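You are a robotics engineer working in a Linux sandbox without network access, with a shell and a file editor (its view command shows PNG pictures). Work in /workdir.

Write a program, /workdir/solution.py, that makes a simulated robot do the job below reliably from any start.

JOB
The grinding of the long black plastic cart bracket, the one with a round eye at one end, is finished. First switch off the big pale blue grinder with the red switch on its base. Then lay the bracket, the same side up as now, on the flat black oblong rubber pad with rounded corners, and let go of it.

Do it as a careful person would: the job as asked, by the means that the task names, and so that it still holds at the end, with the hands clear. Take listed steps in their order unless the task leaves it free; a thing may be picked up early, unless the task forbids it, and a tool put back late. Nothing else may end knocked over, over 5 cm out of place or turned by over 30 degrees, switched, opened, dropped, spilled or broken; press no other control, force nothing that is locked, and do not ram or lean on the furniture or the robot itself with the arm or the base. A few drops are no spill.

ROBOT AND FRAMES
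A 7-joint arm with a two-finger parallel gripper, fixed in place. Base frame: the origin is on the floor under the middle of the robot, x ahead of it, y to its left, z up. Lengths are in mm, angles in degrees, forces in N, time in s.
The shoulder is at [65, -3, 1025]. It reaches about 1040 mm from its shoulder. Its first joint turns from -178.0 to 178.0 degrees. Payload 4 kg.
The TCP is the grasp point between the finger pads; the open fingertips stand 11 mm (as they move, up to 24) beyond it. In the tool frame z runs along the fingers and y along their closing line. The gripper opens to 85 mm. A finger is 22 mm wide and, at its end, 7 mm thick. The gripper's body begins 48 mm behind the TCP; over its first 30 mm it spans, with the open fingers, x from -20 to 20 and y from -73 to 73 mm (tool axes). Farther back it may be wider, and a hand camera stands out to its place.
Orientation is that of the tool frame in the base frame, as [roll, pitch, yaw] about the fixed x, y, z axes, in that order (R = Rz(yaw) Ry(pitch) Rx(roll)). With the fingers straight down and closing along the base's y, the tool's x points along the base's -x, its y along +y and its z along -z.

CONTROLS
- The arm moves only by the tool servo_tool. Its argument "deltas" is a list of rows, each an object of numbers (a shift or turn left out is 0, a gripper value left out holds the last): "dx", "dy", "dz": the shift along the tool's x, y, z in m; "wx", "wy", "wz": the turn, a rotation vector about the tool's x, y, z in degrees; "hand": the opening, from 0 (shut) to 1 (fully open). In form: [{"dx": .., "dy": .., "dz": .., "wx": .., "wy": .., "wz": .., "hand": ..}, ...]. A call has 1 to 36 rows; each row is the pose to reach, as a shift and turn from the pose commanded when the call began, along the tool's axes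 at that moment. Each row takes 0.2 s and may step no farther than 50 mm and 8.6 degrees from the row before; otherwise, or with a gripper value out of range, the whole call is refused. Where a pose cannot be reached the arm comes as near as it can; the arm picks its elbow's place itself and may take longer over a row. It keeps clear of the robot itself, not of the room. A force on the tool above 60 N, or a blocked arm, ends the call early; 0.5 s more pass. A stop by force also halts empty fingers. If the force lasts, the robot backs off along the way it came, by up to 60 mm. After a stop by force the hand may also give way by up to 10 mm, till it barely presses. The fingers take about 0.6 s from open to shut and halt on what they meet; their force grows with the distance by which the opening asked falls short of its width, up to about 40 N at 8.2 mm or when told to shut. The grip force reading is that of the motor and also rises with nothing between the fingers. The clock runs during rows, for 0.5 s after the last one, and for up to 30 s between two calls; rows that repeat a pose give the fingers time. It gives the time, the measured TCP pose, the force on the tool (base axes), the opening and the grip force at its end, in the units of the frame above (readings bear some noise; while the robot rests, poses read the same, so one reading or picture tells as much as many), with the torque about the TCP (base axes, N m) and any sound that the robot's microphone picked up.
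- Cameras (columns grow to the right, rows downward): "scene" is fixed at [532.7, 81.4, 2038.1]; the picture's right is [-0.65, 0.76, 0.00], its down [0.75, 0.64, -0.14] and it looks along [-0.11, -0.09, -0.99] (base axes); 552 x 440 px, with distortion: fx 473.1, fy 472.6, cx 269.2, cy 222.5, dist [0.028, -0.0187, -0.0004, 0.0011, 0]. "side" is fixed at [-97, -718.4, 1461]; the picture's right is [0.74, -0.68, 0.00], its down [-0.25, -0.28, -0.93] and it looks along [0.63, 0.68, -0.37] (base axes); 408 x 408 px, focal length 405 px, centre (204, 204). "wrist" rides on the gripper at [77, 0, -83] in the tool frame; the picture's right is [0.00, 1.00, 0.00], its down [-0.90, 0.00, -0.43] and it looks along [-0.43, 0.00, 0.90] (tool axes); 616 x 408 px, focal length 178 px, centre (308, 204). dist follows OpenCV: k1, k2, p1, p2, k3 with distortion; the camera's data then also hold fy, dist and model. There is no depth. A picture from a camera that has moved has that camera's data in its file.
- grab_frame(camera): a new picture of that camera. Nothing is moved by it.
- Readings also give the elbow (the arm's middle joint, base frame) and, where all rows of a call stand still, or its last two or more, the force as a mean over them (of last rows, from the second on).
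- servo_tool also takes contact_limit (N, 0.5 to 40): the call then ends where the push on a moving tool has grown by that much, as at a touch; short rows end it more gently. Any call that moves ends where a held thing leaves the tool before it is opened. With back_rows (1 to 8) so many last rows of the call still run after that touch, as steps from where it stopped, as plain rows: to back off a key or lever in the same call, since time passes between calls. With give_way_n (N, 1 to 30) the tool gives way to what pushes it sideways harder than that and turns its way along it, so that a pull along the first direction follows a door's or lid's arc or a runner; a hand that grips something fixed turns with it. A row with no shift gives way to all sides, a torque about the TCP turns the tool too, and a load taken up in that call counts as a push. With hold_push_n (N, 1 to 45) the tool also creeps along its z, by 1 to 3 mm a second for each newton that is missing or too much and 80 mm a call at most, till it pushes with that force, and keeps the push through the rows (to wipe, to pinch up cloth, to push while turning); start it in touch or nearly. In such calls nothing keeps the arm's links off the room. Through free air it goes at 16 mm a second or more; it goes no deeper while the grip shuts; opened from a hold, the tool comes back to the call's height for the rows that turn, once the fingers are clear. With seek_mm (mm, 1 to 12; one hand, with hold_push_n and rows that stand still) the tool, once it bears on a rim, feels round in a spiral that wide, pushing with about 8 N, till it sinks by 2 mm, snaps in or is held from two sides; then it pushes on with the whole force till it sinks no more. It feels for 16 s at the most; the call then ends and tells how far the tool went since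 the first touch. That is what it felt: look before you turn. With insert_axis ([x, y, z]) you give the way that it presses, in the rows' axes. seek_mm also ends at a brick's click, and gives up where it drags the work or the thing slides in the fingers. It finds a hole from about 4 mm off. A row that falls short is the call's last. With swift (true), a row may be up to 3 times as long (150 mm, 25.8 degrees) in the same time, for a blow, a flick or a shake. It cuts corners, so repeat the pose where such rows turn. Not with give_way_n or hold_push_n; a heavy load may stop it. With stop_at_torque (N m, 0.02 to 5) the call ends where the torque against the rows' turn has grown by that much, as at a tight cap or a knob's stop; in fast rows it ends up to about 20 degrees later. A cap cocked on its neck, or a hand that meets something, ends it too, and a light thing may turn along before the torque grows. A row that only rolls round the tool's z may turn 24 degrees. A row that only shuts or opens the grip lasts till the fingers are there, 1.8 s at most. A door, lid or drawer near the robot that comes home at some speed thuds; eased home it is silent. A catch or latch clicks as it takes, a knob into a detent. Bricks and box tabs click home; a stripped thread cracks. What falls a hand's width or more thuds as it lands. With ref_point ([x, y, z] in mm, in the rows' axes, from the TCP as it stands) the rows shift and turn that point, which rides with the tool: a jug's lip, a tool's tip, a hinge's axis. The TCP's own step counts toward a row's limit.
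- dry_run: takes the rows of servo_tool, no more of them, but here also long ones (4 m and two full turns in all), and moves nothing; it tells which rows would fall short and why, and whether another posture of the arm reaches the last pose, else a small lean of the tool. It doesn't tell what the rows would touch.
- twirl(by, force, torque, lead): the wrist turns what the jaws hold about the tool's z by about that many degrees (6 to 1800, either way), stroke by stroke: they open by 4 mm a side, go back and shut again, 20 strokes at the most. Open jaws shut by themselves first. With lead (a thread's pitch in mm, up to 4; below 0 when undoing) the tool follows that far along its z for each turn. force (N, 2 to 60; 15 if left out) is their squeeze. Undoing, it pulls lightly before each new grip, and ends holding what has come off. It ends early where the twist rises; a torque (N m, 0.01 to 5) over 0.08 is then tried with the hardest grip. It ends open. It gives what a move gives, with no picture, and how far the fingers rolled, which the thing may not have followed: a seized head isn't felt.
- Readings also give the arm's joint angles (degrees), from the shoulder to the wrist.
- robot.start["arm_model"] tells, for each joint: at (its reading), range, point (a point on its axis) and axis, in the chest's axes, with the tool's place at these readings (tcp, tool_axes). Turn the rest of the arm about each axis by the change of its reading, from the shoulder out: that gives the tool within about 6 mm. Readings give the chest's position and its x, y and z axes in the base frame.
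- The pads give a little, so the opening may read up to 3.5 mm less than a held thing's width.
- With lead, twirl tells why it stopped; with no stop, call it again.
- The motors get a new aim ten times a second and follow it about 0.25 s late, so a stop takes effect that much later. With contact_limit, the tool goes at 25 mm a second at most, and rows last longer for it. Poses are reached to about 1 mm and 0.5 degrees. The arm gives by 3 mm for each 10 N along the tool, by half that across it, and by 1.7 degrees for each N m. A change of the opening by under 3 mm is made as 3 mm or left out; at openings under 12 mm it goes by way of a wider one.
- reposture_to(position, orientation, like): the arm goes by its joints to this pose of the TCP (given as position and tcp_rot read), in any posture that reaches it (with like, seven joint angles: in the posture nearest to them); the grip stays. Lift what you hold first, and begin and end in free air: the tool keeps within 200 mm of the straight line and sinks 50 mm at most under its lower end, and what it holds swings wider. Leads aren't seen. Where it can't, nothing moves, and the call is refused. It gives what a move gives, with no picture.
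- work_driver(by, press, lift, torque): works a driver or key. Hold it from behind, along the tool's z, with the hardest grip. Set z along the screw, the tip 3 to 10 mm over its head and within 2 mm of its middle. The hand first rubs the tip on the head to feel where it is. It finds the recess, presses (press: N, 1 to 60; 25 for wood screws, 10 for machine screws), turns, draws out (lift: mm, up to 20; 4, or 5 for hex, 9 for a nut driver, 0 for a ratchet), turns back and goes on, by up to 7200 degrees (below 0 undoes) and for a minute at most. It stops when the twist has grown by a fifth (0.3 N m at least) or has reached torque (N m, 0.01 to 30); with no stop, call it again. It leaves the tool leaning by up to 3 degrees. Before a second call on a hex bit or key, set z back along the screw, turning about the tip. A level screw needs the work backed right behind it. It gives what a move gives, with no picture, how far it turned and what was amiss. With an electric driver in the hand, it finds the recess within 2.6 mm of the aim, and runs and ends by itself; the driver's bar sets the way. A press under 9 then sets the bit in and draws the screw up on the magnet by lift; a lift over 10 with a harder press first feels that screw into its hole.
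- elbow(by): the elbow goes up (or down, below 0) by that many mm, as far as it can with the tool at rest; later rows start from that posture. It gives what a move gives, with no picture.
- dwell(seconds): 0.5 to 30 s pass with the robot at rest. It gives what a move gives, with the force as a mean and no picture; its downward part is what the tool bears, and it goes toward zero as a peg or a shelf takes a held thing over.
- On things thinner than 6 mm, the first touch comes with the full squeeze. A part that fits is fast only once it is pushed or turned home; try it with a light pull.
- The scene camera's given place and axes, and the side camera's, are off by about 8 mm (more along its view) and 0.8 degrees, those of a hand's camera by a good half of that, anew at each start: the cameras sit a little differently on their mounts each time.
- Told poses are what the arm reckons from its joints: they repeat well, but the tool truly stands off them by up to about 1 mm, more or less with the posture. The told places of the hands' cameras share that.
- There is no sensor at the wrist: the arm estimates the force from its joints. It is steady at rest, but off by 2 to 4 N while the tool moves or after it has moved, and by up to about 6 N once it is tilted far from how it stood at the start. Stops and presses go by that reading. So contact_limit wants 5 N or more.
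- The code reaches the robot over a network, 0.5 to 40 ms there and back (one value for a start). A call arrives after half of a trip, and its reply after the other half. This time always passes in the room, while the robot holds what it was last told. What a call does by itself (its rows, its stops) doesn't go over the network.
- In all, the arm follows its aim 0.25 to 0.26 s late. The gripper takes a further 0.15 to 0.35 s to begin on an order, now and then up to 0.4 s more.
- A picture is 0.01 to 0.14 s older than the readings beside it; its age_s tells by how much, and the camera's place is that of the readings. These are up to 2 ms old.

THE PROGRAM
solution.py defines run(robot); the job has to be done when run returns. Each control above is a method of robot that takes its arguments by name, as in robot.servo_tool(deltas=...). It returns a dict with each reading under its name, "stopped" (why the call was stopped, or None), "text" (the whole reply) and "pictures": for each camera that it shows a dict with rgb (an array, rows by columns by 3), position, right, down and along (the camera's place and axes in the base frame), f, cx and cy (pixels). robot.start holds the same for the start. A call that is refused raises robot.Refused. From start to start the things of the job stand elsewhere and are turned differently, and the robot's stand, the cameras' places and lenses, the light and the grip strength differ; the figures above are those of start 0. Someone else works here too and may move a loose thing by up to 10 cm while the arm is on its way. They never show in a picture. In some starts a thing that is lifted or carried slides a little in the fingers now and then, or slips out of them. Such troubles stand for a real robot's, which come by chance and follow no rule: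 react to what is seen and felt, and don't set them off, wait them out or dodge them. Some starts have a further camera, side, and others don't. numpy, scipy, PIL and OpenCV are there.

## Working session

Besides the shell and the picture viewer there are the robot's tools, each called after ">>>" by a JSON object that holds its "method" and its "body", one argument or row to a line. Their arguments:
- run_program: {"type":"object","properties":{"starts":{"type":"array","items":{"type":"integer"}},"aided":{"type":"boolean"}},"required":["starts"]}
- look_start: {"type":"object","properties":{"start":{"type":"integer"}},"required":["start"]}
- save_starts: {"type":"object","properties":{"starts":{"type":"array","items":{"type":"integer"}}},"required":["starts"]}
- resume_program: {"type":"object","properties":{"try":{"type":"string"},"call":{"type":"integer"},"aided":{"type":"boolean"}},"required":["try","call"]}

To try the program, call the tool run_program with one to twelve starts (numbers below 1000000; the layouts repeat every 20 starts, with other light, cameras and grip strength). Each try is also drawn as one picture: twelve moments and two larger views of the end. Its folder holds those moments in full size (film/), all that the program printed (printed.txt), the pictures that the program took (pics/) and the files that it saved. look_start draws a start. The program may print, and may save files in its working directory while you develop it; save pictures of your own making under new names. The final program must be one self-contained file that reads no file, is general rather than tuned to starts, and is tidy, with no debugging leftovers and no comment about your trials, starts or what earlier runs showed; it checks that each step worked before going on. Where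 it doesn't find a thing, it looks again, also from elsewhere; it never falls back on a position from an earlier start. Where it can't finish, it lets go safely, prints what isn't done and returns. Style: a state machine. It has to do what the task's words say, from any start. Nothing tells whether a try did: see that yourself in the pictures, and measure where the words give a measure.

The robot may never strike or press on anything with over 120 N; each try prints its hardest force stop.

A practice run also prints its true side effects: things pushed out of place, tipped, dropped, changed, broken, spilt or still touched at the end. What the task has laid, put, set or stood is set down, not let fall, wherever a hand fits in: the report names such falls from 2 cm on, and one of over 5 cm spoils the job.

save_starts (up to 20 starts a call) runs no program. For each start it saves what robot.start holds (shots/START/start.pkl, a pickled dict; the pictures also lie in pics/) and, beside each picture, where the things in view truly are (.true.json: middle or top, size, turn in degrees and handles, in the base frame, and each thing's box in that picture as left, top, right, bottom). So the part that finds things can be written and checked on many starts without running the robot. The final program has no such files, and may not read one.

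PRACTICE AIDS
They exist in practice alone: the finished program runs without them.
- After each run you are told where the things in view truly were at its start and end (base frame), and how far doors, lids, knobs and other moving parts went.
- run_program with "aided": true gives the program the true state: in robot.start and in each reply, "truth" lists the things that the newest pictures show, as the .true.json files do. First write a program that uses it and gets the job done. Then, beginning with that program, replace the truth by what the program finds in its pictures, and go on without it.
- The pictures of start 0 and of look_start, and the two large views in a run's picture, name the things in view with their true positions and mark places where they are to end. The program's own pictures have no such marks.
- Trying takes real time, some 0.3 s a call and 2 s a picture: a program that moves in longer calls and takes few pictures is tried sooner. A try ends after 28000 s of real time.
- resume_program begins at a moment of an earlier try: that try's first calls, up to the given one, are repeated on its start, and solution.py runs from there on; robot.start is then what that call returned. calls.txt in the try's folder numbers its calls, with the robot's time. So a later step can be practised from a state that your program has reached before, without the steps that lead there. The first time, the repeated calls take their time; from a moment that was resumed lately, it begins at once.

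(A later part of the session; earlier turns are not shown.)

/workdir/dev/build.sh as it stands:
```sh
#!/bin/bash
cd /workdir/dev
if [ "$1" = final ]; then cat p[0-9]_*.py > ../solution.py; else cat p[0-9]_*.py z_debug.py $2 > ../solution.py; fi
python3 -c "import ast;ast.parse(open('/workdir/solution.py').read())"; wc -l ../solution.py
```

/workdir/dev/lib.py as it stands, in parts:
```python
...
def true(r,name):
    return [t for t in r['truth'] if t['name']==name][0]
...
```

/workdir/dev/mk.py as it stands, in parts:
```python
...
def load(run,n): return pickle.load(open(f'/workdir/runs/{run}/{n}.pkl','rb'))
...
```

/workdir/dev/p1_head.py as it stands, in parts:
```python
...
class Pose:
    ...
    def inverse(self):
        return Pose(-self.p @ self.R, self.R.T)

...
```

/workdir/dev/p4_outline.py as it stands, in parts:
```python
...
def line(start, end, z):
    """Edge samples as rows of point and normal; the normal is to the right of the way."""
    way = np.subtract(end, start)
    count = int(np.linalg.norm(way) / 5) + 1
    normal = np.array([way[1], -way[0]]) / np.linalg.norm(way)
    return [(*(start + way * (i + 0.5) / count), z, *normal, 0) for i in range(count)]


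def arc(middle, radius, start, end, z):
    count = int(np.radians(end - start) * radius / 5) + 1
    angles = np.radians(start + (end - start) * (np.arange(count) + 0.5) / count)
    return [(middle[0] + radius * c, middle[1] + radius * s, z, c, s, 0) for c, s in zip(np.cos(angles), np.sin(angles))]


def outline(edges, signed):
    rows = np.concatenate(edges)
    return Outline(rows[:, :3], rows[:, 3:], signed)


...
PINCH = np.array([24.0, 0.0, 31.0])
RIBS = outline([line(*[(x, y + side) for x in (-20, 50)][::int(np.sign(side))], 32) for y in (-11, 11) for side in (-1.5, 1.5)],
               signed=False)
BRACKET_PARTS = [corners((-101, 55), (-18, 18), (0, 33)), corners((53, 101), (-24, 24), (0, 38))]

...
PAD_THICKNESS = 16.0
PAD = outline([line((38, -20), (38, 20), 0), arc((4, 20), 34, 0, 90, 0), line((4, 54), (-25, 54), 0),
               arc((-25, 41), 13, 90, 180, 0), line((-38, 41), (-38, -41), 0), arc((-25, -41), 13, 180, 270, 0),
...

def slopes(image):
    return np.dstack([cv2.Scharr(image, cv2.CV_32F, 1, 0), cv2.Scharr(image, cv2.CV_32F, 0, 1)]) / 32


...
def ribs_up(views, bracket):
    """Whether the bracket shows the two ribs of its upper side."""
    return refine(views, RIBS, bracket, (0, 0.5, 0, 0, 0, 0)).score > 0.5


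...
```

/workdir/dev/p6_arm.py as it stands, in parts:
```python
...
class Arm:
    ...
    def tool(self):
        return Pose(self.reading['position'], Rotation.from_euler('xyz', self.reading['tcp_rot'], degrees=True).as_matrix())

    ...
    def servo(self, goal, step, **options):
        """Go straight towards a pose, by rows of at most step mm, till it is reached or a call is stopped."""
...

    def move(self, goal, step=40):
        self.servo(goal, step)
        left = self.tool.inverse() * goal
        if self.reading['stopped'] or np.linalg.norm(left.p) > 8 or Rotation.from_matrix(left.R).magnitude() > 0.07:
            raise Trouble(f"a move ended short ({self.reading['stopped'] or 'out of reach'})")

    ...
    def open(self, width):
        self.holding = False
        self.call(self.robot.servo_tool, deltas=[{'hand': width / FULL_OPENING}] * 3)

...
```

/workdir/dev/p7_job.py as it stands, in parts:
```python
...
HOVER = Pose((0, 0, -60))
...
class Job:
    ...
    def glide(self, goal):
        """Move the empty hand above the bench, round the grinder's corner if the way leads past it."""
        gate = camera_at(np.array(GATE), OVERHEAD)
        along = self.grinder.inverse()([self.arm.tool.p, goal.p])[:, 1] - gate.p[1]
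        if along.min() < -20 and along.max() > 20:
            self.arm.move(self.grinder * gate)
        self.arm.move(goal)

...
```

```bash
cd /workdir; cat dev/p7_job.py; cat dev/z_debug.py dev/mk.py dev/sm.py dev/tp.py
```

```text
# ---------------------------------------------------------------- room for the hand

# The grinder's frame: the origin in the middle of its switch as it stands when on, x towards its back, z up.
BENCH_LEVEL, REST_LEVEL = -52.0, 82.0
PADDLE_ON, PADDLE_OFF = np.array([-5.0, 0.0, 3.5]), np.array([-1.5, 0.0, -8.0])
GRINDER_TOPS = np.concatenate([corners(range(x, 200, 12), range(y0, y1, 12), (z,)) for x, y0, y1, z in (
    (32, -270, -140, 278), (5, -245, -165, 213), (12, -165, 200, 195), (-65, -242, -167, REST_LEVEL))])

# Balls (x, y, z, radius) round the hand in the tool frame and round the bracket in its own.
HAND_BALLS = np.array([(0, -32, 8, 14), (0, 32, 8, 14), (0, -32, -18, 16), (0, 32, -18, 16), (0, -42, -55, 26),
                       (0, 42, -55, 26), (77, -22, -90, 24), (77, 22, -90, 24), (0, 0, -105, 45), (0, 0, -160, 48),
                       (0, 0, -215, 48), (0, 0, -270, 50)], float)
BRACKET_BALLS = np.array([(x, 0, 14, 18) for x in range(-86, 60, 18)] + [(77, 0, 14, 24)], float)


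def gaps(balls, pose, tops):
    """For each point, taken as the top of a post, the gap to the nearest ball."""
    away = pose(balls[:, :3])[:, None] - tops
    away[..., 2] = np.maximum(away[..., 2], 0)
    return (np.linalg.norm(away, axis=2) - balls[:, 3:]).min(0)


def crowding(bracket, seat, tops):
    """A cost that grows as the held bracket and the hand near what stands about, or the arm's reach ends."""
    tool = bracket * seat.inverse()
    gap = np.minimum(gaps(BRACKET_BALLS, bracket, tops), gaps(HAND_BALLS, tool, tops))
    return np.sum(np.clip(1 - gap / 25, 0, 1) ** 2) + 10 * max(overreach(tool), 0)


# ---------------------------------------------------------------- the job

# Attitudes of the tool in the grinder's frame.
FACING = turn('y', -38) @ DOWN
PRESSING = turn('y', -25) @ DOWN
OVERHEAD = turn('z', 90) @ turn('y', 30) @ DOWN

SWING_HEIGHT = 1250.0
GRASP_OPENING = 56.0
HOVER = Pose((0, 0, -60))
SURE_PAD, SURE_BRACKET = 0.68, 0.8
MOST_VISITS = 5

# Places of the camera in the grinder's frame; a further set is tried when the one before showed nothing.
GATE = (-75, -330, 280)
BENCH_LOOKS = [[GATE, (20, -420, 270), (-70, -500, 280), (20, -580, 260)],
               [(-30, -440, 330), (70, -520, 330), (-50, -620, 320), (50, -720, 310)]]
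REST_LOOKS = [[(-80, -200, 300), (-95, -130, 285)], [(-130, -230, 310), (-140, -100, 300)]]


class Job:
    """A state machine: each state is a method that does one step, checks it and returns the next state."""

    def __init__(self, robot):
        self.arm = Arm(robot)
        self.visits = Counter()
        self.switched_off = self.laid = False
        self.grinder = self.pad = self.bracket = self.place = None
        self.tops = self.at_grasp = self.first_seat = self.seat = None

    def run(self):
        state = self.find_grinder
        while state is not None:
            self.visits[state] += 1
            try:
                if self.visits[state] > MOST_VISITS:
                    raise Trouble(f'too many tries at {state.__name__}')
                state = state()
            except Slipped as trouble:
                print(trouble)
                state = self.back_off
            except Trouble as trouble:
                print(trouble)
                state = self.give_up
        if not self.switched_off:
            print('Not done: the grinder is not switched off.')
        print('Done.' if self.laid else 'Not done: the bracket is not laid on the pad.')

    # ---- the switch

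    def find_grinder(self):
        arm = self.arm
        for y, heading in ((250, 0), (-200, -25), (420, 25), (130, 10), (-400, -50)):
            attitude = turn('z', heading) @ FACING
            stations = [camera_at(np.array([220, y + side, 1210]), attitude) for side in (-80, 0, 80)]
            arm.servo(Pose([min(arm.tool.p[0], 300), arm.tool.p[1], SWING_HEIGHT], arm.tool.R), 40)
            arm.swing_to(Pose([300, stations[0].p[1], SWING_HEIGHT], attitude))
            paddle = big_grinder_switch([arm.look(station) for station in stations])
            if paddle is not None:
                self.grinder = Pose(paddle - PADDLE_ON, turn('z', heading))
                return self.calibrate_camera
        raise Trouble('the big grinder was not found')

    def calibrate_camera(self):
        rolled = FACING @ turn(CAMERA_AXES[:, 2], 60)
        for eye in np.array([(-230, 0, 130), (-260, -40, 160), (-240, 40, 170)]):
            shots = [(eye, FACING), (eye + (0, 50, 0), FACING), (eye, rolled), (eye, turn('z', -35) @ FACING)]
            views = [self.arm.look(self.grinder * camera_at(*shot)) for shot in shots]
            self.arm.mount = calibrate(views)
            if self.arm.mount is not None:
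                self.grinder = squared_up(self.grinder, views[0])
                return self.inspect_switch
        raise Trouble('the camera could not be calibrated')

    def inspect_switch(self):
        """Seen from the front and above, the paddle shows only its end when on, and its whole top when off."""
        for eyes in np.array([[(-170, -30, 80), (-170, 70, 80)], [(-195, -45, 95), (-195, 45, 95)]]):
            views = [self.arm.look(self.grinder * camera_at(eye, FACING)) for eye in eyes]
            paddles = [thing for thing in switch_sized_things(views) if np.linalg.norm(thing.place - self.grinder.p) < 45]
            if len(paddles) == 1:
                self.switched_off = paddles[0].area > 235
                offset = PADDLE_OFF if self.switched_off else PADDLE_ON
                self.grinder = Pose(paddles[0].place - self.grinder.R @ offset, self.grinder.R)
                return self.leave_switch if self.switched_off else self.press_switch
        raise Trouble('the switch was not found from close by')

    def press_switch(self):
        def tip_at(*place):
            return self.grinder * Pose(place - fingertip(0) * PRESSING[:, 2], PRESSING)

        arm = self.arm
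        x = (-14, -10, -17)[(self.visits[self.press_switch] - 1) % 3]
        arm.shut()
        arm.move(tip_at(-60, 0, 40))
        arm.move(tip_at(x, 0, 24), step=20)
        arm.servo(tip_at(x, 0, -9), 5, contact_limit=15)
        arm.move(tip_at(-20, 0, 25), step=20)
        arm.move(tip_at(-60, 0, 40))
        arm.open(FULL_OPENING)
        return self.inspect_switch

    def leave_switch(self):
        height = SWING_HEIGHT - self.grinder.p[2]
        self.arm.move(self.grinder * Pose((-200, 30, 150), FACING))
        self.arm.move(self.grinder * Pose((-240, 0, height), FACING))
        self.arm.swing_to(self.grinder * Pose((-230, -330, height), OVERHEAD))
        return self.find_pad

    # ---- finding the pad and the bracket

    def glide(self, goal):
        """Move the empty hand above the bench, round the grinder's corner if the way leads past it."""
        gate = camera_at(np.array(GATE), OVERHEAD)
        along = self.grinder.inverse()([self.arm.tool.p, goal.p])[:, 1] - gate.p[1]
        if along.min() < -20 and along.max() > 20:
            self.arm.move(self.grinder * gate)
        self.arm.move(goal)

    def look_down(self, places):
        views = []
        for place in places:
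            self.glide(within_reach(self.grinder * camera_at(np.array(place), OVERHEAD)))
            views.append(self.arm.look())
        return views

    def find_pad(self):
        area = self.grinder(corners((-70, 350), (-850, -280), (BENCH_LEVEL + PAD_THICKNESS,)))
        for places in BENCH_LOOKS:
            views = self.look_down(places)
            if self.bracket is not None:
                mask_bracket(views, self.bracket)
            match = locate(views, PAD, area, area[:1, 2], range(0, 360, 6), (2, 2, 2, 0, 0, 2))
            if match.score > SURE_PAD:
                self.pad = match.pose
                self.tops = np.concatenate([clutter(views, self.pad), self.grinder(GRINDER_TOPS)])
                return self.find_bracket if self.bracket is None else self.grasp
        raise Trouble('the pad was not found')

    def find_bracket(self):
        area = self.grinder(corners((-110, 0), (-310, -100), (REST_LEVEL,)))
        for places in REST_LOOKS:
            match = locate(self.look_down(places), BRACKET, area, area[:1, 2], range(0, 360, 3), (2, 2, 3, 0, 0, 1.5))
            if match.score > SURE_BRACKET:
                self.bracket = match.pose
                return self.grasp
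        return self.search_bench

    def search_bench(self):
        """For a bracket that is no longer on the tool rest."""
        area = self.grinder(corners((-70, 250), (-800, -150), (BENCH_LEVEL,)))
        for places in BENCH_LOOKS:
            views = self.look_down(places)
            match = locate(views, BRACKET, area, area[0, 2] + np.array([0, 9, 18]), range(0, 360, 3), (2, 2, 3, 2, 3, 1.5))
            if match.score > SURE_BRACKET:
                if match.pose.tilt > 20 or not ribs_up(views, match.pose):
                    raise Trouble('the bracket no longer lies with the same side up')
                self.bracket = match.pose
                return self.find_pad
        raise Trouble('the bracket was not found')

    # ---- moving the bracket

    def on_rest(self):
        return self.grinder.inverse()(self.bracket.p)[2] > REST_LEVEL - 20

    def choose_grip(self):
        """The tool's pose on the bracket: across its balance point, leaning towards the eye as far as there is room."""
        grips = [Pose(PINCH, turn('y', lean) @ DOWN) for lean in (30, 15, 0)]
        if self.on_rest():
            return grips[0]
        free = [grip for grip in grips if overreach(self.bracket * grip * HOVER) < 0
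                and np.sum(gaps(HAND_BALLS, self.bracket * grip, self.tops) < 0) < 4]
        if not free:
            raise Trouble('the hand has no room where the bracket lies')
        return free[0]

    def grasp(self):
        arm, grip = self.arm, self.choose_grip()
        arm.open(GRASP_OPENING)
        if not self.on_rest():
            self.glide(within_reach((self.bracket * grip * HOVER).shifted(90 * UP)))
        self.glide(self.bracket * grip * HOVER)
        match = refine([arm.look()], BRACKET, self.bracket, (2, 2, 0, 0, 0, 1))
        if match.score < SURE_BRACKET or np.linalg.norm(match.pose.p - self.bracket.p) > 8:
            return self.back_off
        self.bracket = match.pose
        if arm.feel(self.bracket * grip, 5) and np.linalg.norm(arm.tool.p - self.bracket(PINCH)) > 5:
            return self.back_off
        arm.shut()
        if not 28 < arm.opening < 42:
            return self.back_off
        self.at_grasp = arm.look()
        self.first_seat = self.seat = arm.tool.inverse() * self.bracket
        self.place = self.choose_place()
        arm.holding = True
        return self.lift

    def let_go(self):
        self.arm.open(GRASP_OPENING)
        self.arm.move(within_reach(self.arm.tool * Pose((0, 0, -80))), step=20)
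        self.arm.open(FULL_OPENING)

    def back_off(self):
        self.let_go()
        self.bracket = None
        return self.find_bracket

    def lift(self):
        """Off the tool rest, the hand leans away from the wheel's guards till it is past them."""
        arm, grinder = self.arm, self.grinder
        arm.move(arm.tool.shifted(14 * UP), step=5)
        if self.on_rest():
            held = grinder.inverse() * arm.tool
            leaning = Pose(held.p + (-5, 0, 0), turn('y', -20) @ held.R)
            arm.move(grinder * leaning)
            arm.move(grinder * Pose((leaning.p[0], -375, leaning.p[2]), leaning.R), step=25)
            arm.move(grinder * Pose((0, -430, 60), held.R), step=25)
        else:
            self.carry_to(self.bracket.shifted(70 * UP))
        return self.aim

    def choose_place(self):
        """The bracket's pose on the pad that leaves most room, nearest to the pad's middle and the bench's line."""
        def candidate(yaw, x, y):
            return Pose(self.pad.p, self.grinder.R @ turn('z', 90 + yaw)) * Pose((x - 5, y, 0))

        def cost(choice):
            yaw, x, y = choice
            return crowding(candidate(*choice), self.seat, tops) + (yaw / 25) ** 2 + (x ** 2 + y ** 2) / 8 ** 2

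        tops = self.tops[np.linalg.norm((self.tops - self.pad.p)[:, :2], axis=1) < 260]
        return candidate(*min(product(range(-60, 61, 5), (-12, -6, 0, 6, 12), (-10, 0, 10)), key=cost))

    def carry_to(self, bracket):
        self.arm.move(within_reach(bracket * self.seat.inverse()), step=25)

    def look_past_bracket(self):
        """A view with the held bracket masked; it also tells how far that has slid in the fingers."""
        view = self.arm.look()
        match = seat_in_hand(self.at_grasp, self.first_seat, view)
        if match.score > 0.5:
            self.seat = match.pose
        mask_bracket([view], view.tool * self.seat)
        return view

    def aim(self):
        """Make sure from close by that the pad still lies where it was seen."""
        beside = [self.place * Pose((30, side, 45)) for side in (-40, 40)]
        self.carry_to(min(beside, key=lambda pose: round(crowding(pose, self.seat, self.tops))))
        match = refine([self.look_past_bracket()], PAD, self.pad, (2, 2, 0, 0, 0, 2))
        if match.score < 0.5 or np.linalg.norm(match.pose.p - self.pad.p) > 7:
            return self.follow_pad
        return self.set_down

    def follow_pad(self):
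        """Find a pad that has been moved, without putting the bracket down."""
        views = []
        for along, side in ((60, -50), (60, 50), (130, 0), (0, 70)):
            self.carry_to(self.place * Pose((along, side, 130)))
            views.append(self.look_past_bracket())
            if len(views) % 2 == 0:
                match = locate(views, PAD, [self.pad.p - 130, self.pad.p + 130], self.pad.p[2:], range(0, 360, 6),
                               (2, 2, 0, 0, 0, 2))
                if match.score > SURE_PAD:
                    self.pad = match.pose
                    self.place = self.choose_place()
                    return self.aim
        raise Trouble('the pad was not found again')

    def set_down(self):
        arm = self.arm
        self.carry_to(self.place.shifted(20 * UP))
        self.look_past_bracket()
        goal = self.place * self.seat.inverse()
        arm.move(goal.shifted(10 * UP), step=5)
        if not arm.feel(goal.shifted(-9 * UP), 2) or arm.tool.p[2] > goal.p[2] + 7:
            self.carry_to(self.place.shifted(45 * UP))
            return self.follow_pad
        self.bracket = arm.tool * self.seat
        self.let_go()
        return self.check_result

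    def check_result(self):
        x, y, _ = self.grinder.inverse()(self.bracket.p)
        views = self.look_down([(x + 10, y + 50, 220), (x - 60, y + 40, 230)])
        bracket = locate(views, BRACKET, [self.bracket.p - 30, self.bracket.p + 30], self.pad.p[2:],
                         self.bracket.yaw + np.arange(-15, 16, 3), (2, 2, 3, 0, 2, 1.5))
        mask_bracket(views, bracket.pose)
        pad = locate(views, PAD, [self.pad.p - 30, self.pad.p + 30], self.pad.p[2:], range(0, 360, 6), (2, 2, 0, 0, 0, 2))
        off = pad.pose.inverse()(bracket.pose.p)
        self.laid = (bracket.score > SURE_BRACKET and pad.score > 0.5 and np.hypot(*off[:2]) < 28
                     and abs(off[2]) < 6 and bracket.pose.tilt < 6)
        return None if self.laid else self.search_bench

    def give_up(self):
        """Set a held bracket down where it was taken or where it was to go, whichever is nearer, and let go."""
        arm = self.arm
        try:
            if arm.holding:
                spot = min((pose * self.seat.inverse() for pose in (self.bracket, self.place)),
                           key=lambda pose: np.linalg.norm(pose.p - arm.tool.p))
                arm.move(spot.shifted(14 * UP), step=20)
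                if not arm.feel(spot.shifted(-(PAD_THICKNESS + 10) * UP), 2):
                    raise Trouble('nothing bears the bracket')
                self.let_go()
        except Trouble as trouble:
            print(f'The hand could not be cleared: {trouble}')
        return None


def run(robot):
    Job(robot).run()


# ================= DEV ONLY
import pickle as _pk, time as _tm
def _note(*x): open('log.txt','a').write('# '+' '.join(map(str,x))+'\n')
def _f(p): return '%s yaw %.1f tilt %.1f'%(np.round(p.p,1).tolist(),p.yaw,p.tilt)
_call=Arm.call
def _c(self,control,**k):
    try: _call(self,control,**k)
    finally:
        l=self.reading
        open('log.txt','a').write(' '.join(str(l.get(k)) for k in ['t','position','tcp_rot','wrist_force','moment','gripper_width','grip_force','joint angles','stopped'])+str([x for x in l['text'].split('\n') if x.split(':')[0] not in ('t','position','tcp_rot','wrist_force','moment','gripper_width','grip_force','joint angles','elbow','chest position','chest axes') and not x.startswith('joints allow')])+'\n')
Arm.call=_c
_n=[0]
def _look(self,tool=None):
    if tool is not None: self.move(tool)
    r=self.robot.grab_frame(camera='wrist'); pic=r['pictures']['wrist']
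    _pk.dump(dict(pic=pic,p=self.tool.p,R=self.tool.R,truth=r.get('truth'),w=self.opening,m=self.mount),open('v%02d.pkl'%_n[0],'wb'))
    _note('view',_n[0],[(t['name'][:8],t['centre'],t.get('yaw'),t.get('tilt')) for t in r.get('truth') or [] if t['name'] in ('cracked cart bracket','rubber pad')]); _n[0]+=1
    return View(pic,self.tool,self.opening,self.mount)
Arm.look=_look
def _wrapf(name,show):
    f=globals()[name]
    def g(*a,**k):
        _depth[0]+=1
        try: r=f(*a,**k)
        finally: _depth[0]-=1
        if not _depth[0]: _note(name,show(r,a))
        return r
    globals()[name]=g
_depth=[0]
_wrapf('locate',lambda r,a:('pad ' if a[1] is PAD else 'bracket ')+'%.2f %s'%(r.score,_f(r.pose)))
_wrapf('refine',lambda r,a:('pad ' if a[1] is PAD else 'bracket ' if a[1] is BRACKET else 'other ')+'%.2f %s'%(r.score,_f(r.pose)))
_wrapf('seat_in_hand',lambda r,a:'%.2f %s'%(r.score,_f(Pose(-PINCH)*a[1].inverse()*r.pose*Pose(PINCH))))
_wrapf('calibrate',lambda r,a:None if r is None else r.round(2).tolist())
_wrapf('big_grinder_switch',lambda r,a:None if r is None else r.round(1).tolist())
_wrapf('switch_sized_things',lambda r,a:[(t.place.round(1).tolist(),round(t.area)) for t in r if 70<t.area<500][:3])
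def _wraps(name):
    f=getattr(Job,name)
    def g(self,*a):
        _note('STATE',name); r=f(self,*a)
        if name=='inspect_switch': _note('grinder',_f(self.grinder))
        if name=='aim' or (name=='grasp' and self.place): _note('place',_f(self.place),'crowd %.1f'%crowding(self.place,self.seat,self.tops))
        if name=='find_pad' and self.tops is not None: np.save('tops.npy',self.tops)
        return r
    g.__name__=name; setattr(Job,name,g)
for _s in ['find_grinder','calibrate_camera','inspect_switch','press_switch','leave_switch','find_pad','find_bracket','search_bench','grasp','back_off','lift','aim','follow_pad','set_down','release','check_result','give_up']:
    if hasattr(Job,_s): _wraps(_s)
import sys,os,glob,pickle,types
import numpy as np, cv2
def build():
    return ''.join(open(f).read() for f in sorted(glob.glob('/workdir/dev/p[0-9]_*.py')))
S=types.ModuleType('S'); exec(compile(build(),'S','exec'),S.__dict__)
def load(run,n): return pickle.load(open(f'/workdir/runs/{run}/{n}.pkl','rb'))
def view(run,n,m=None):
    d=load(run,n); return S.View(d['pic'],S.Pose(d['p'],d['R']),d['w'],m)
def mount(run):
    f=f'/workdir/runs/{run}/mount2.pkl'
    if not os.path.exists(f):
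        m=S.calibrate([view(run,n) for n in ['c0','c1','c3','c5']])
        if m is None: print('calib fail',run); m=np.load(f'/workdir/runs/{run}/mount.npy')
        pickle.dump(m,open(f,'wb'))
    return pickle.load(open(f,'rb'))
def views(run,names): return [view(run,n,mount(run)) for n in names]
def tr(run,n,name):
    return [t for t in load(run,n)['truth'] if t['name']==name][0]
RUNS=[f'005_start{s}' for s in [2,3,4,5,6,7,8,10]]
def swtrue(run):
    import json
    s=int(run.split('start')[1])%20
    return np.array([t for t in json.load(open(f'/workdir/shots/{s}/pics/000_scene.true.json'))['things'] if t['name']=='big grinder switch'][0]['centre'])
np.set_printoptions(suppress=True,precision=2,linewidth=200)
import sys,re,glob
for run in sorted(glob.glob(f'/workdir/runs/{sys.argv[1]}_start*')):
    L=open(run+'/log.txt').read().split('\n'); out=[]
    for l in L:
        if l.startswith('# STATE'): out.append(l[8:].replace('find_','f_').replace('_switch','')[:9])
        elif re.match('# (locate|refine)',l): out.append(l.split()[2][0]+l.split()[3][1:])
        elif l.startswith('# seat'): out.append('s'+l.split()[2][1:]+'/'+l.split()[-1])
        elif l.startswith('# place') and out[-1][0]=='p': out.append('y%d c%s'%(float(l.split()[-5])-90,l.split()[-1]))
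        elif l.startswith('# switch_sized'): out.append(str(re.findall(r'\], (\d+)\)',l)))
        elif l.startswith('# calibrate None'): out.append('CALNONE')
        elif 'out of reach' in l: out.append('REACH')
        elif 'thud' in l: out.append('THUD')
    J=[eval(re.findall(r'\[[^\]]*\]',l)[4]) for l in L if l[:1].isdigit()][2:]
    import numpy as np; J=np.array(J)
    print(run.split('/')[-1],' '.join(out).replace("'",''),'| j2',J[:,1].min(),'j4',J[:,3].min(),J[:,3].max(),'j6',abs(J[:,5]).max(),'j7',J[:,6].min(),J[:,6].max())
from mk import *
import re
ims=[]
for run in sorted(glob.glob(f'/workdir/runs/{sys.argv[1]}_start*'))[:8]:
    run=run.split('/')[-1]; n=len(glob.glob(f'/workdir/runs/{run}/v*.pkl')); d=load(run,'v%02d'%(n-2)); v=view(run,'v%02d'%(n-2),d['m']); sw=swtrue(run)
    pts=np.load(f'/workdir/runs/{run}/tops.npy')
    g=S.Grid([sw+[-110,-850,0],sw+[270,-330,0]],0,1.0); im,_=v.from_above(v.rgb,g,930); im=(im[:,:,::-1]*0.9).astype(np.uint8)
    for p in pts[np.argsort(pts[:,2])]:
        h=p[2]-900; col=(0,255,0) if h<45 else (0,255,255) if h<100 else (0,0,255)
        cv2.circle(im,tuple(map(int,p[:2]-g.origin)),1,col,-1)
    cv2.putText(im,run,(5,20),0,0.6,(255,255,0),1); ims.append(im)
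while len(ims)%2: ims.append(ims[0]*0)
k=len(ims)//2
cv2.imwrite('/workdir/pics/a.png',np.vstack([np.hstack(ims[:k]),np.hstack(ims[k:])]))
```

View /workdir/start0/pics/000_side.png

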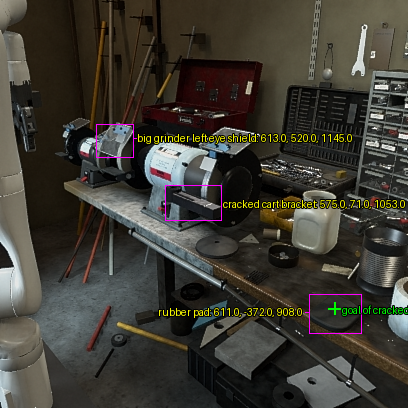

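```bash
cd /workdir/dev; ls ../runs; python3 sm.py 008; cat lg.py mont.py; python3 tp.py 008; cat ../shots/5/pics/000_scene.true.json | head -c 3500
```

```text
002_start0
003_start0
003_start9
004_start1
005_start10
005_start2
005_start3
005_start4
005_start5
005_start6
005_start7
005_start8
006_start12
006_start16
006_start5
006_start6
007_start12
007_start5
008_start11
008_start12
008_start13
008_start14
008_start15
008_start16
008_start11 f_grinder calibrate inspect [135] press inspect [310] leave f_pad p.75 f_bracket b.91 grasp b.89 lift aim s.72/0.6 p.65 y0 c0.1 set_down s.77/2.1 check_res b.92 p.81 | j2 -18.6 j4 51.8 138.1 j6 109.7 j7 -141.1 125.6
008_start12 f_grinder calibrate inspect [153] press inspect [325] leave f_pad p.80 f_bracket b.91 grasp b.89 lift aim s.93/0.4 p.68 y-10 c0.2 set_down s.93/0.2 check_res b.93 p.78 | j2 -19.0 j4 53.1 137.1 j6 109.6 j7 -141.3 122.0
008_start13 f_grinder calibrate inspect [143] press inspect [320] leave f_pad p.86 f_bracket b.88 grasp b.89 lift aim s.93/0.5 p.85 y0 c0.0 set_down s.93/0.5 check_res b.92 p.82 | j2 -19.0 j4 65.5 142.5 j6 108.3 j7 -145.2 121.8
008_start14 f_grinder calibrate inspect [156] press inspect [328] leave f_pad p.85 f_bracket b.88 grasp b.88 lift aim s.92/0.6 p.78 y-20 c0.4 set_down s.92/0.4 check_res b.90 p.86 | j2 -18.7 j4 53.7 134.3 j6 111.3 j7 -136.6 147.4
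008_start15 f_grinder calibrate inspect [144] press inspect [329] leave f_pad p.91 f_bracket b.91 grasp b.91 lift aim s.90/0.3 p.87 y0 c3.0 set_down s.91/0.7 check_res b.94 p.92 | j2 -18.6 j4 56.1 135.4 j6 111.0 j7 -139.5 120.9
008_start16 f_grinder calibrate inspect [157] press inspect [323] leave f_pad p.93 f_bracket b.90 grasp b.89 lift aim s.91/1.8 p.92 y-15 c10.2 set_down s.89/1.7 check_res b.90 p.93 | j2 -19.1 j4 40.4 136.8 j6 109.6 j7 -141.5 123.0
import sys,re
for run in sys.argv[2:]:
    print('==',run); on=False
    for l in open(f'/workdir/runs/{run}/log.txt'):
        if l.startswith('# '+sys.argv[1]): on=True
        if not on: continue
        if l[0]=='#': print(l.strip()[:130]); continue
        g=re.match(r'(\S+) (\[.*?\]) (\[.*?\]) (\[.*?\]) (\[.*?\]) (\S+) (\S+) (\[.*?\]) (.*)',l)
        print(g[1],g[2],g[4],g[6],g[7],g[9][:220].replace('None[]',''))
import sys,pickle,cv2,numpy as np
def mont(files,out,cols=2,sc=1.0,g=0.7):
    ims=[]
    for f in files:
        im=pickle.load(open(f,'rb'))['pic']['rgb'][:,:,::-1] if f.endswith('pkl') else cv2.imread(f)
        im=((im/255.)**g*255).astype(np.uint8)
        im=cv2.resize(im,(int(616*sc),int(408*sc)),interpolation=cv2.INTER_CUBIC)
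        cv2.putText(im,f.split('/')[-1],(5,20),0,0.6,(0,255,255),2); ims.append(im)
    while len(ims)%cols: ims.append(ims[0]*0)
    cv2.imwrite(out,np.vstack([np.hstack(ims[i:i+cols]) for i in range(0,len(ims),cols)]))
if __name__=='__main__':
    mont(sys.argv[4:],sys.argv[1],int(sys.argv[2]),float(sys.argv[3]))
{"time_s": 0.0, "things": [{"name": "big grinder switch", "centre": [623.0, 225.0, 952.0], "handles": [[617.0, 225.0, 955.0]], "moves": "turns", "axis": [0.0, 1.0, 0.0], "pivot": [634.0, 225.0, 947.0], "now": 25.0, "shut_open": [-25.0, 25.0], "box": [360, 348, 371, 360]}, {"name": "cracked cart bracket", "centre": [575.0, 21.0, 1053.0], "size": [202.0, 48.0, 38.0], "yaw": -90.0, "tilt": 0, "foot_top_z": [1034.0, 1072.0], "box": [247, 254, 341, 315]}, {"name": "rubber pad", "centre": [663.0, -416.0, 908.0], "size": [87.0, 117.0, 16.0], "yaw": -98.0, "tilt": 0, "foot_top_z": [900.0, 916.0], "box": [88, 213, 138, 264]}, {"name": "drill bit", "centre": [598.0, -181.0, 902.0], "size": [50.0, 4.0, 4.0], "yaw": 6.0, "tilt": 0, "foot_top_z": [900.0, 904.0], "box": [206, 250, 216, 269]}, {"name": "drill bit", "centre": [600.0, -187.0, 902.0], "size": [52.0, 4.0, 4.0], "yaw": 6.0, "tilt": 0, "foot_top_z": [900.0, 904.0], "box": [204, 249, 213, 268]}, {"name": "drill bit", "centre": [601.0, -194.0, 902.0], "size": [54.0, 4.0, 4.0], "yaw": 6.0, "tilt": 0, "foot_top_z": [900.0, 904.0], "box": [200, 247, 211, 268]}, {"name": "drill bit", "centre": [602.0, -200.0, 902.0], "size": [56.0, 4.0, 4.0], "yaw": 6.0, "tilt": 0, "foot_top_z": [900.0, 904.0], "box": [198, 246, 209, 268]}, {"name": "drill bit", "centre": [603.0, -207.0, 902.0], "size": [58.0, 4.0, 4.0], "yaw": 6.0, "tilt": 0, "foot_top_z": [900.0, 904.0], "box": [195, 245, 206, 268]}, {"name": "drill bit", "centre": [604.0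, -214.0, 902.0], "size": [60.0, 4.0, 4.0], "yaw": 6.0, "tilt": 0, "foot_top_z": [900.0, 904.0], "box": [192, 244, 204, 267]}, {"name": "drill bit", "centre": [606.0, -220.0, 902.0], "size": [62.0, 4.0, 4.0], "yaw": 6.0, "tilt": 0, "foot_top_z": [900.0, 904.0], "box": [189, 242, 201, 266]}]}
```

View /workdir/pics/a.png

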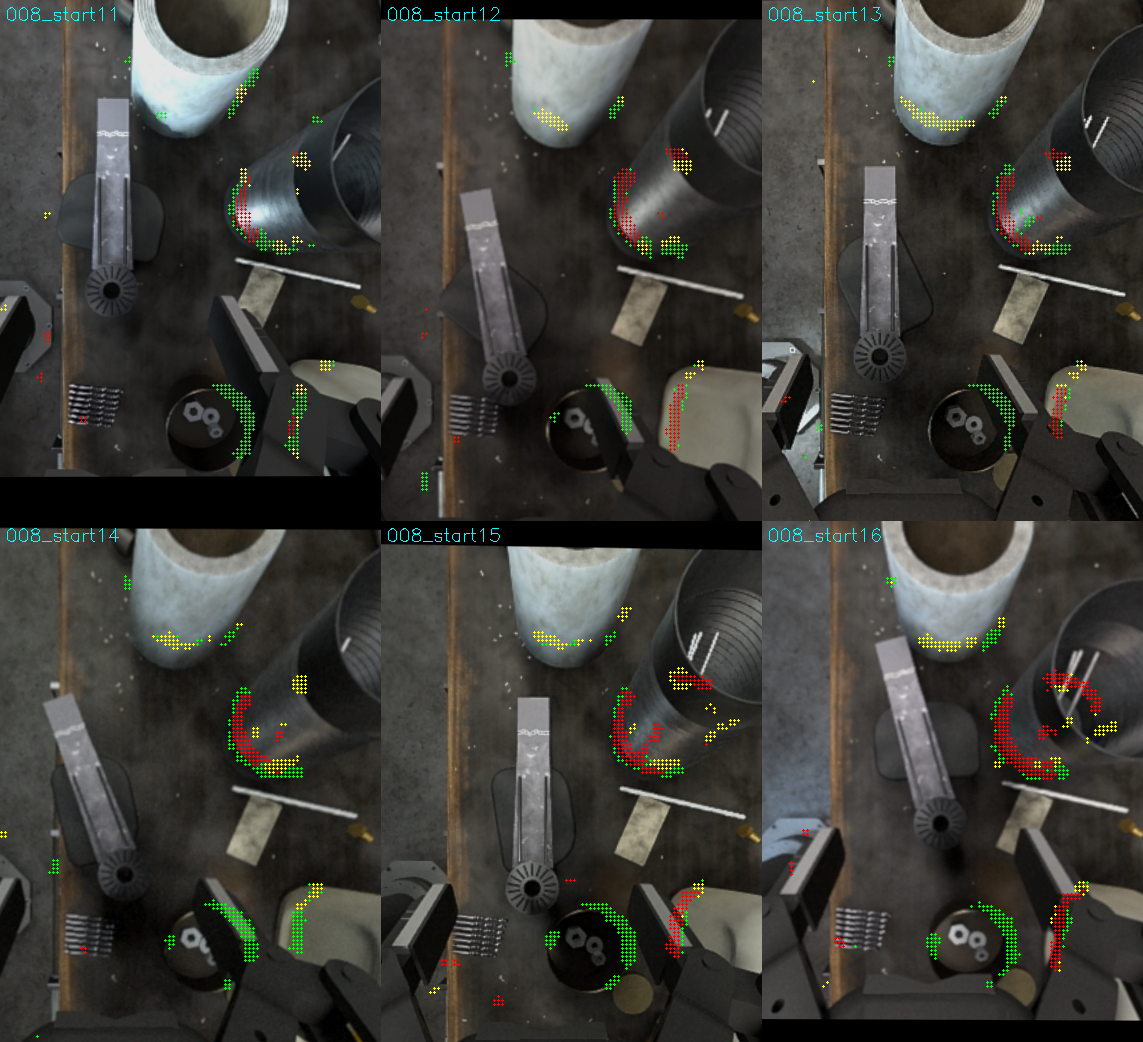

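```bash
cd /workdir/dev; python3 - <<'E'
import json
for s in range(20):
    T=json.load(open(f'/workdir/shots/{s}/pics/000_scene.true.json'))['things']
    sw=[t for t in T if t['name']=='big grinder switch']
    sw=sw[0]['centre'] if sw else None
    p=[t for t in T if t['name']=='rubber pad']; b=[t for t in T if t['name']=='cracked cart bracket']
    print(s,sw,[(t['centre'][0]-sw[0],t['centre'][1]-sw[1],t['yaw']) for t in p+b] if sw else (p,b))
E
python3 mont.py /workdir/pics/b.png 2 1.0 ../runs/008_start11/v1{1,2,3,4}.pkl
```

```text
0 [623.0, 275.0, 952.0] [(-12.0, -647.0, -86.0), (-48.0, -204.0, -90.0)]
1 [523.0, 275.0, 952.0] [(16.0, -597.0, 110.0), (-48.0, -204.0, -90.0)]
2 [573.0, 225.0, 952.0] [(14.0, -592.0, -19.0), (-48.0, -204.0, -90.0)]
3 [623.0, 275.0, 952.0] [(45.0, -586.0, -172.0), (-48.0, -204.0, -90.0)]
4 [523.0, 225.0, 952.0] [(-8.0, -554.0, 19.0), (-48.0, -204.0, -90.0)]
5 [623.0, 225.0, 952.0] [(40.0, -641.0, -98.0), (-48.0, -204.0, -90.0)]
6 [523.0, 225.0, 952.0] [(41.0, -613.0, -178.0), (-48.0, -204.0, -90.0)]
7 [623.0, 225.0, 952.0] [(19.0, -621.0, 65.0), (-48.0, -204.0, -90.0)]
8 [573.0, 175.0, 952.0] [(39.0, -639.0, -24.0), (-48.0, -204.0, -90.0)]
9 [523.0, 225.0, 952.0] [(39.0, -628.0, 90.0), (-48.0, -204.0, -90.0)]
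10 [573.0, 275.0, 952.0] [(43.0, -602.0, 110.0), (-48.0, -204.0, -90.0)]
11 [573.0, 225.0, 952.0] [(1.0, -638.0, -74.0), (-48.0, -204.0, -90.0)]
12 [573.0, 225.0, 952.0] [(5.0, -546.0, -49.0), (-48.0, -204.0, -90.0)]
13 [523.0, 225.0, 952.0] [(8.0, -570.0, 157.0), (-48.0, -204.0, -90.0)]
14 [573.0, 275.0, 952.0] [(-14.0, -565.0, -10.0), (-48.0, -204.0, -90.0)]
15 [573.0, 275.0, 952.0] [(43.0, -556.0, -7.0), (-48.0, -204.0, -90.0)]
16 [573.0, 225.0, 952.0] [(54.0, -636.0, -90.0), (-48.0, -204.0, -90.0)]
17 [573.0, 225.0, 952.0] [(-7.0, -535.0, 179.0), (-48.0, -204.0, -90.0)]
18 [623.0, 225.0, 952.0] [(7.0, -621.0, 173.0), (-48.0, -204.0, -90.0)]
19 [573.0, 225.0, 952.0] [(-22.0, -559.0, -180.0), (-48.0, -204.0, -90.0)]
```

View /workdir/pics/b.png

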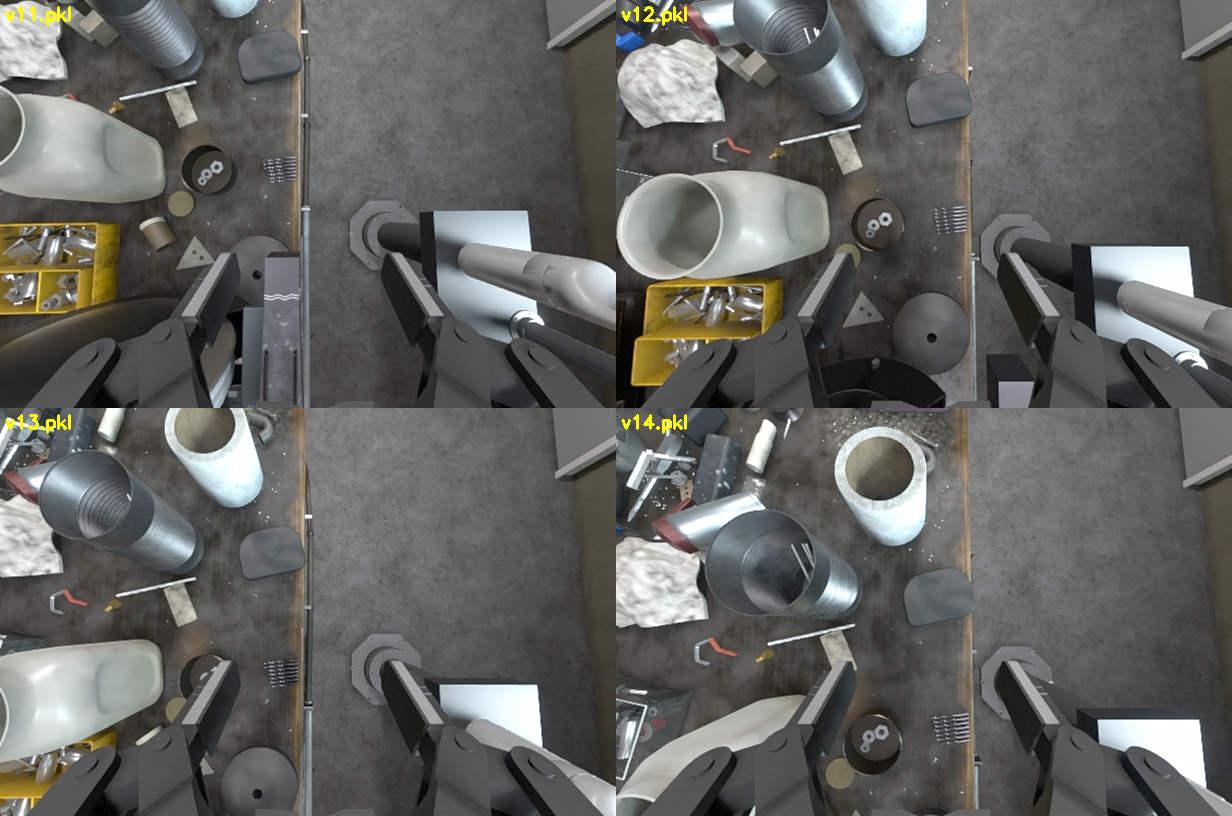

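```bash
cd /workdir; grep -h -o -E "(None|\b[a-z][^]]*)\[.*\]$" runs/00[5-8]*/log.txt | grep -v "None\[\]" | sed -E 's/[0-9.]+/N/g' | sort | uniq -c | sort -rn | head -20 | cut -c1-330; python3 dev/lg.py "STATE find_pad" 008_start16 | head -70
```

```text
    138 view N []
     40 stopped in row N: the force on the tool changed by as much as was asked; the commanded pose now lies on the row's line, as far along as the tool got["stopped in row N: the force on the tool changed by as much as was asked; the commanded pose now lies on the row's line, as far along as the tool got"]
     38 view N [('cracked ', [N, N, N], -N, N), ('rubber p', [N, -N, N], -N, N)]
     27 gN [('cracked ', [N, -N, N], -N, N), ('rubber p', [N, -N, N], -N, N)]
     24 view N [('cracked ', [N, -N, N], -N, N), ('rubber p', [N, -N, N], -N, N)]
     20 bN [('cracked ', [N, N, N], -N, N), ('rubber p', [N, -N, N], -N, N)]
     16 switch_sized_things [([N, N, N], N)]
     16 pN [('cracked ', [N, N, N], -N, N), ('rubber p', [N, -N, N], -N, N)]
     16 cN [('cracked ', [N, N, N], -N, N), ('rubber p', [N, -N, N], -N, N)]
     16 None['mean force: [-N, -N, N]']
     16 None['heard: click']
     15 gN [('cracked ', [N, -N, N], -N, N), ('rubber p', [N, -N, N], N, N)]
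     15 eN [('cracked ', [N, -N, N], -N, N), ('rubber p', [N, -N, N], -N, N)]
     15 bN [('cracked ', [N, N, N], -N, N), ('rubber p', [N, -N, N], N, N)]
     13 None['mean force: [N, N, N]']
     12 pN [('cracked ', [N, N, N], -N, N), ('rubber p', [N, -N, N], N, N)]
     12 cN [('cracked ', [N, N, N], -N, N), ('rubber p', [N, -N, N], N, N)]
     12 None['out of reach, approached as far as the arm can: row N (row N: joint N at its end (N is at the shoulder); short by N mm and N degrees)']
     12 None['mean force: [-N, N, -N]']
     11 None['mean force: [-N, N, N]']
== 008_start16
# STATE find_pad
63.0 [496.1, -79.8, 1120.5] [-0.5, 0.7, -1.2] 84.8 0.0 
# view 11 []
65.1 [593.7, -169.9, 1109.7] [-2.1, -0.2, -0.4] 84.8 0.2 
# view 12 []
66.6 [501.2, -249.6, 1121.2] [-0.7, -0.2, -1.1] 84.8 0.1 
# view 13 []
68.0 [593.3, -329.6, 1100.0] [-1.3, -0.8, 0.4] 84.8 0.1 
# view 14 []
# locate pad 0.93 [627.0, -410.6, 914.3] yaw -92.3 tilt 0.0
# STATE find_bracket
72.9 [496.3, -79.6, 1119.8] [-1.1, -1.1, -1.2] 84.8 0.1 
74.4 [492.5, 50.1, 1140.3] [0.4, -1.3, 0.3] 84.8 0.1 
# view 15 []
75.3 [477.6, 119.9, 1126.4] [-1.2, -0.8, -0.6] 84.8 0.1 
# view 16 []
# locate bracket 0.90 [525.0, 20.9, 1031.3] yaw 90.2 tilt 0.0
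# STATE grasp
77.2 [477.7, 119.7, 1126.1] [-1.0, -0.8, -0.3] 56.1 0.1 None['mean force: [-1.04, -0.92, -0.31]']
78.1 [525.4, 74.8, 1114.4] [-1.3, -0.1, 0.7] 56.1 0.1 
# view 17 []
# refine bracket 0.89 [525.1, 20.9, 1031.3] yaw 90.2 tilt 0.0
81.3 [524.4, 45.3, 1062.3] [0.0, -0.7, 0.1] 56.1 0.1 
82.8 [524.5, 44.5, 1062.4] [-0.4, -0.2, 0.0] 35.9 42.2 None['mean force: [-0.23, -0.42, 0.0]']
# view 18 []
# place [619.1, -401.3, 914.3] yaw 75.0 tilt 0.0 crowd 9.9
# STATE lift
84.3 [524.5, 45.4, 1076.3] [-0.4, -1.1, -2.8] 35.9 42.2 
85.6 [519.7, 45.1, 1076.8] [0.4, -1.4, -2.6] 35.9 42.4 
87.7 [518.9, -149.5, 1076.8] [-2.0, 0.4, -1.6] 35.9 42.2 
89.2 [572.3, -204.5, 1011.8] [-0.6, -0.4, -0.9] 35.9 41.1 
# STATE aim
91.1 [594.3, -339.5, 989.6] [-0.3, 0.1, -2.3] 35.9 41.9 
# view 19 []
# seat_in_hand 0.91 [2.0, 0.0, 0.1] yaw 0.0 tilt 1.8
# refine pad 0.92 [628.0, -411.2, 914.3] yaw -90.7 tilt 0.0
# place [619.1, -401.3, 914.3] yaw 75.0 tilt 0.0 crowd 10.2
# STATE set_down
92.5 [623.2, -380.2, 965.1] [-0.8, -0.2, -2.8] 35.9 41.7 
# view 20 []
# seat_in_hand 0.89 [2.0, 0.0, -0.1] yaw 0.0 tilt 1.7
93.5 [624.2, -380.4, 956.1] [-0.1, -0.6, -2.5] 35.9 41.8 
96.0 [625.2, -380.0, 945.8] [0.3, -0.6, 0.2] 35.9 41.3 stopped in row 10: the force on the tool changed by as much as was asked; the commanded pose now lies on the row's line, as far along as the tool got["stopped in row 10: the force on the tool changed by as much as was as
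97.6 [625.0, -379.9, 945.7] [0.6, -0.7, 1.0] 35.9 41.9 stopped in row 5: the force on the tool changed by as much as was asked; the commanded pose now lies on the row's line, as far along as the tool got["stopped in row 5: the force on the tool changed by as much as was aske
99.1 [624.9, -379.8, 944.9] [-0.1, -0.7, -0.1] 56.1 0.1 None['mean force: [0.07, -0.64, 0.26]']
100.7 [635.2, -338.6, 1013.2] [-1.0, -0.1, -0.5] 56.1 0.1 
102.2 [635.1, -338.7, 1013.3] [-1.0, 0.0, -0.4] 84.8 0.0 None['mean force: [-0.94, 0.02, -0.46]']
# STATE check_result
103.3 [630.6, -325.1, 1060.4] [-0.1, -1.3, -0.3] 84.8 0.1 
# view 21 []
104.3 [559.4, -336.3, 1070.4] [0.7, -1.5, 0.7] 84.8 0.1 
# view 22 []
# locate bracket 0.90 [620.0, -400.4, 914.2] yaw 74.6 tilt 0.9
# locate pad 0.93 [626.7, -410.6, 914.3] yaw -92.5 tilt 0.0
```

```bash
cd /workdir/dev; cp -r /workdir/dev /tmp/dev_008; python3 - <<'E'
import re
def sub(f,a,b):
    s=open(f).read(); assert s.count(a)==1,(f,a,s.count(a)); open(f,'w').write(s.replace(a,b))
sub('p6_arm.py','''    def move(self, goal, step=40):
        self.servo(goal, step)
        left = self.tool.inverse() * goal
        if self.reading['stopped'] or np.linalg.norm(left.p) > 8 or Rotation.from_matrix(left.R).magnitude() > 0.07:
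''','''    def move(self, goal, step=40, slack=8):
        """Go to a pose, which may be missed by slack mm and half as many degrees."""
        self.servo(goal, step)
        left = self.tool.inverse() * goal
        miss = max(np.linalg.norm(left.p), 2 * np.degrees(Rotation.from_matrix(left.R).magnitude()))
        if self.reading['stopped'] or miss > slack:
''')
sub('p6_arm.py','''            self.move(tool)
        return View''','''            self.move(tool, slack=30)
        return View''')
sub('z_debug.py',"if tool is not None: self.move(tool)","if tool is not None: self.move(tool,slack=30)")
sub('p7_job.py','''    def glide(self, goal):
''','''    def glide(self, goal, slack=30):
''')
sub('p7_job.py','''            self.arm.move(self.grinder * gate)
        self.arm.move(goal)
''','''            self.arm.move(self.grinder * gate)
        self.arm.move(goal, slack=slack)
''')
sub('p7_job.py','''        self.glide(self.bracket * grip * HOVER)
''','''        self.glide(self.bracket * grip * HOVER, slack=8)
''')
sub('p7_job.py','''(-70, -500, 280), (20, -580, 260)],''','''(-70, -500, 280), (20, -580, 260), (-45, -640, 275), (25, -705, 265)],''')
sub('p7_job.py','''np.array([(-230, 0, 130), (-260, -40, 160), (-240, 40, 170)])''','''np.array([(-225, 0, 150), (-250, -40, 175), (-235, 40, 185)])''')
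s=open('p4_outline.py').read()
a=s.index('PAD = outline('); b=s.index('def slopes')
s=s[:a]+'''PAD = outline([line((39, -22), (39, 19), 0), arc((4, 19), 35, 0, 90, 0), line((4, 54), (-25, 54), 0),
               arc((-25, 40), 14, 90, 180, 0), line((-39, 40), (-39, -38), 0), arc((-23, -38), 16, 180, 270, 0),
               line((-23, -54), (7, -54), 0), arc((7, -22), 32, 270, 360, 0)], signed=True)


'''+s[b:]
a=s.index('RIBS = outline('); b=s.index('BRACKET_PARTS')
s=s[:a]+'''RIBS = outline([line((-20, y), (50, y), 32) for y in (-12.5, -9.5, 9.5, 12.5)], signed=False)
'''+s[b:]
s=s.replace("(0, 0.5, 0, 0, 0, 0)).score > 0.5","(0, 0.5, 0, 0, 0, 0)).score > 0.7")
open('p4_outline.py','w').write(s)
E
./build.sh
```

```text
993 ../solution.py
```

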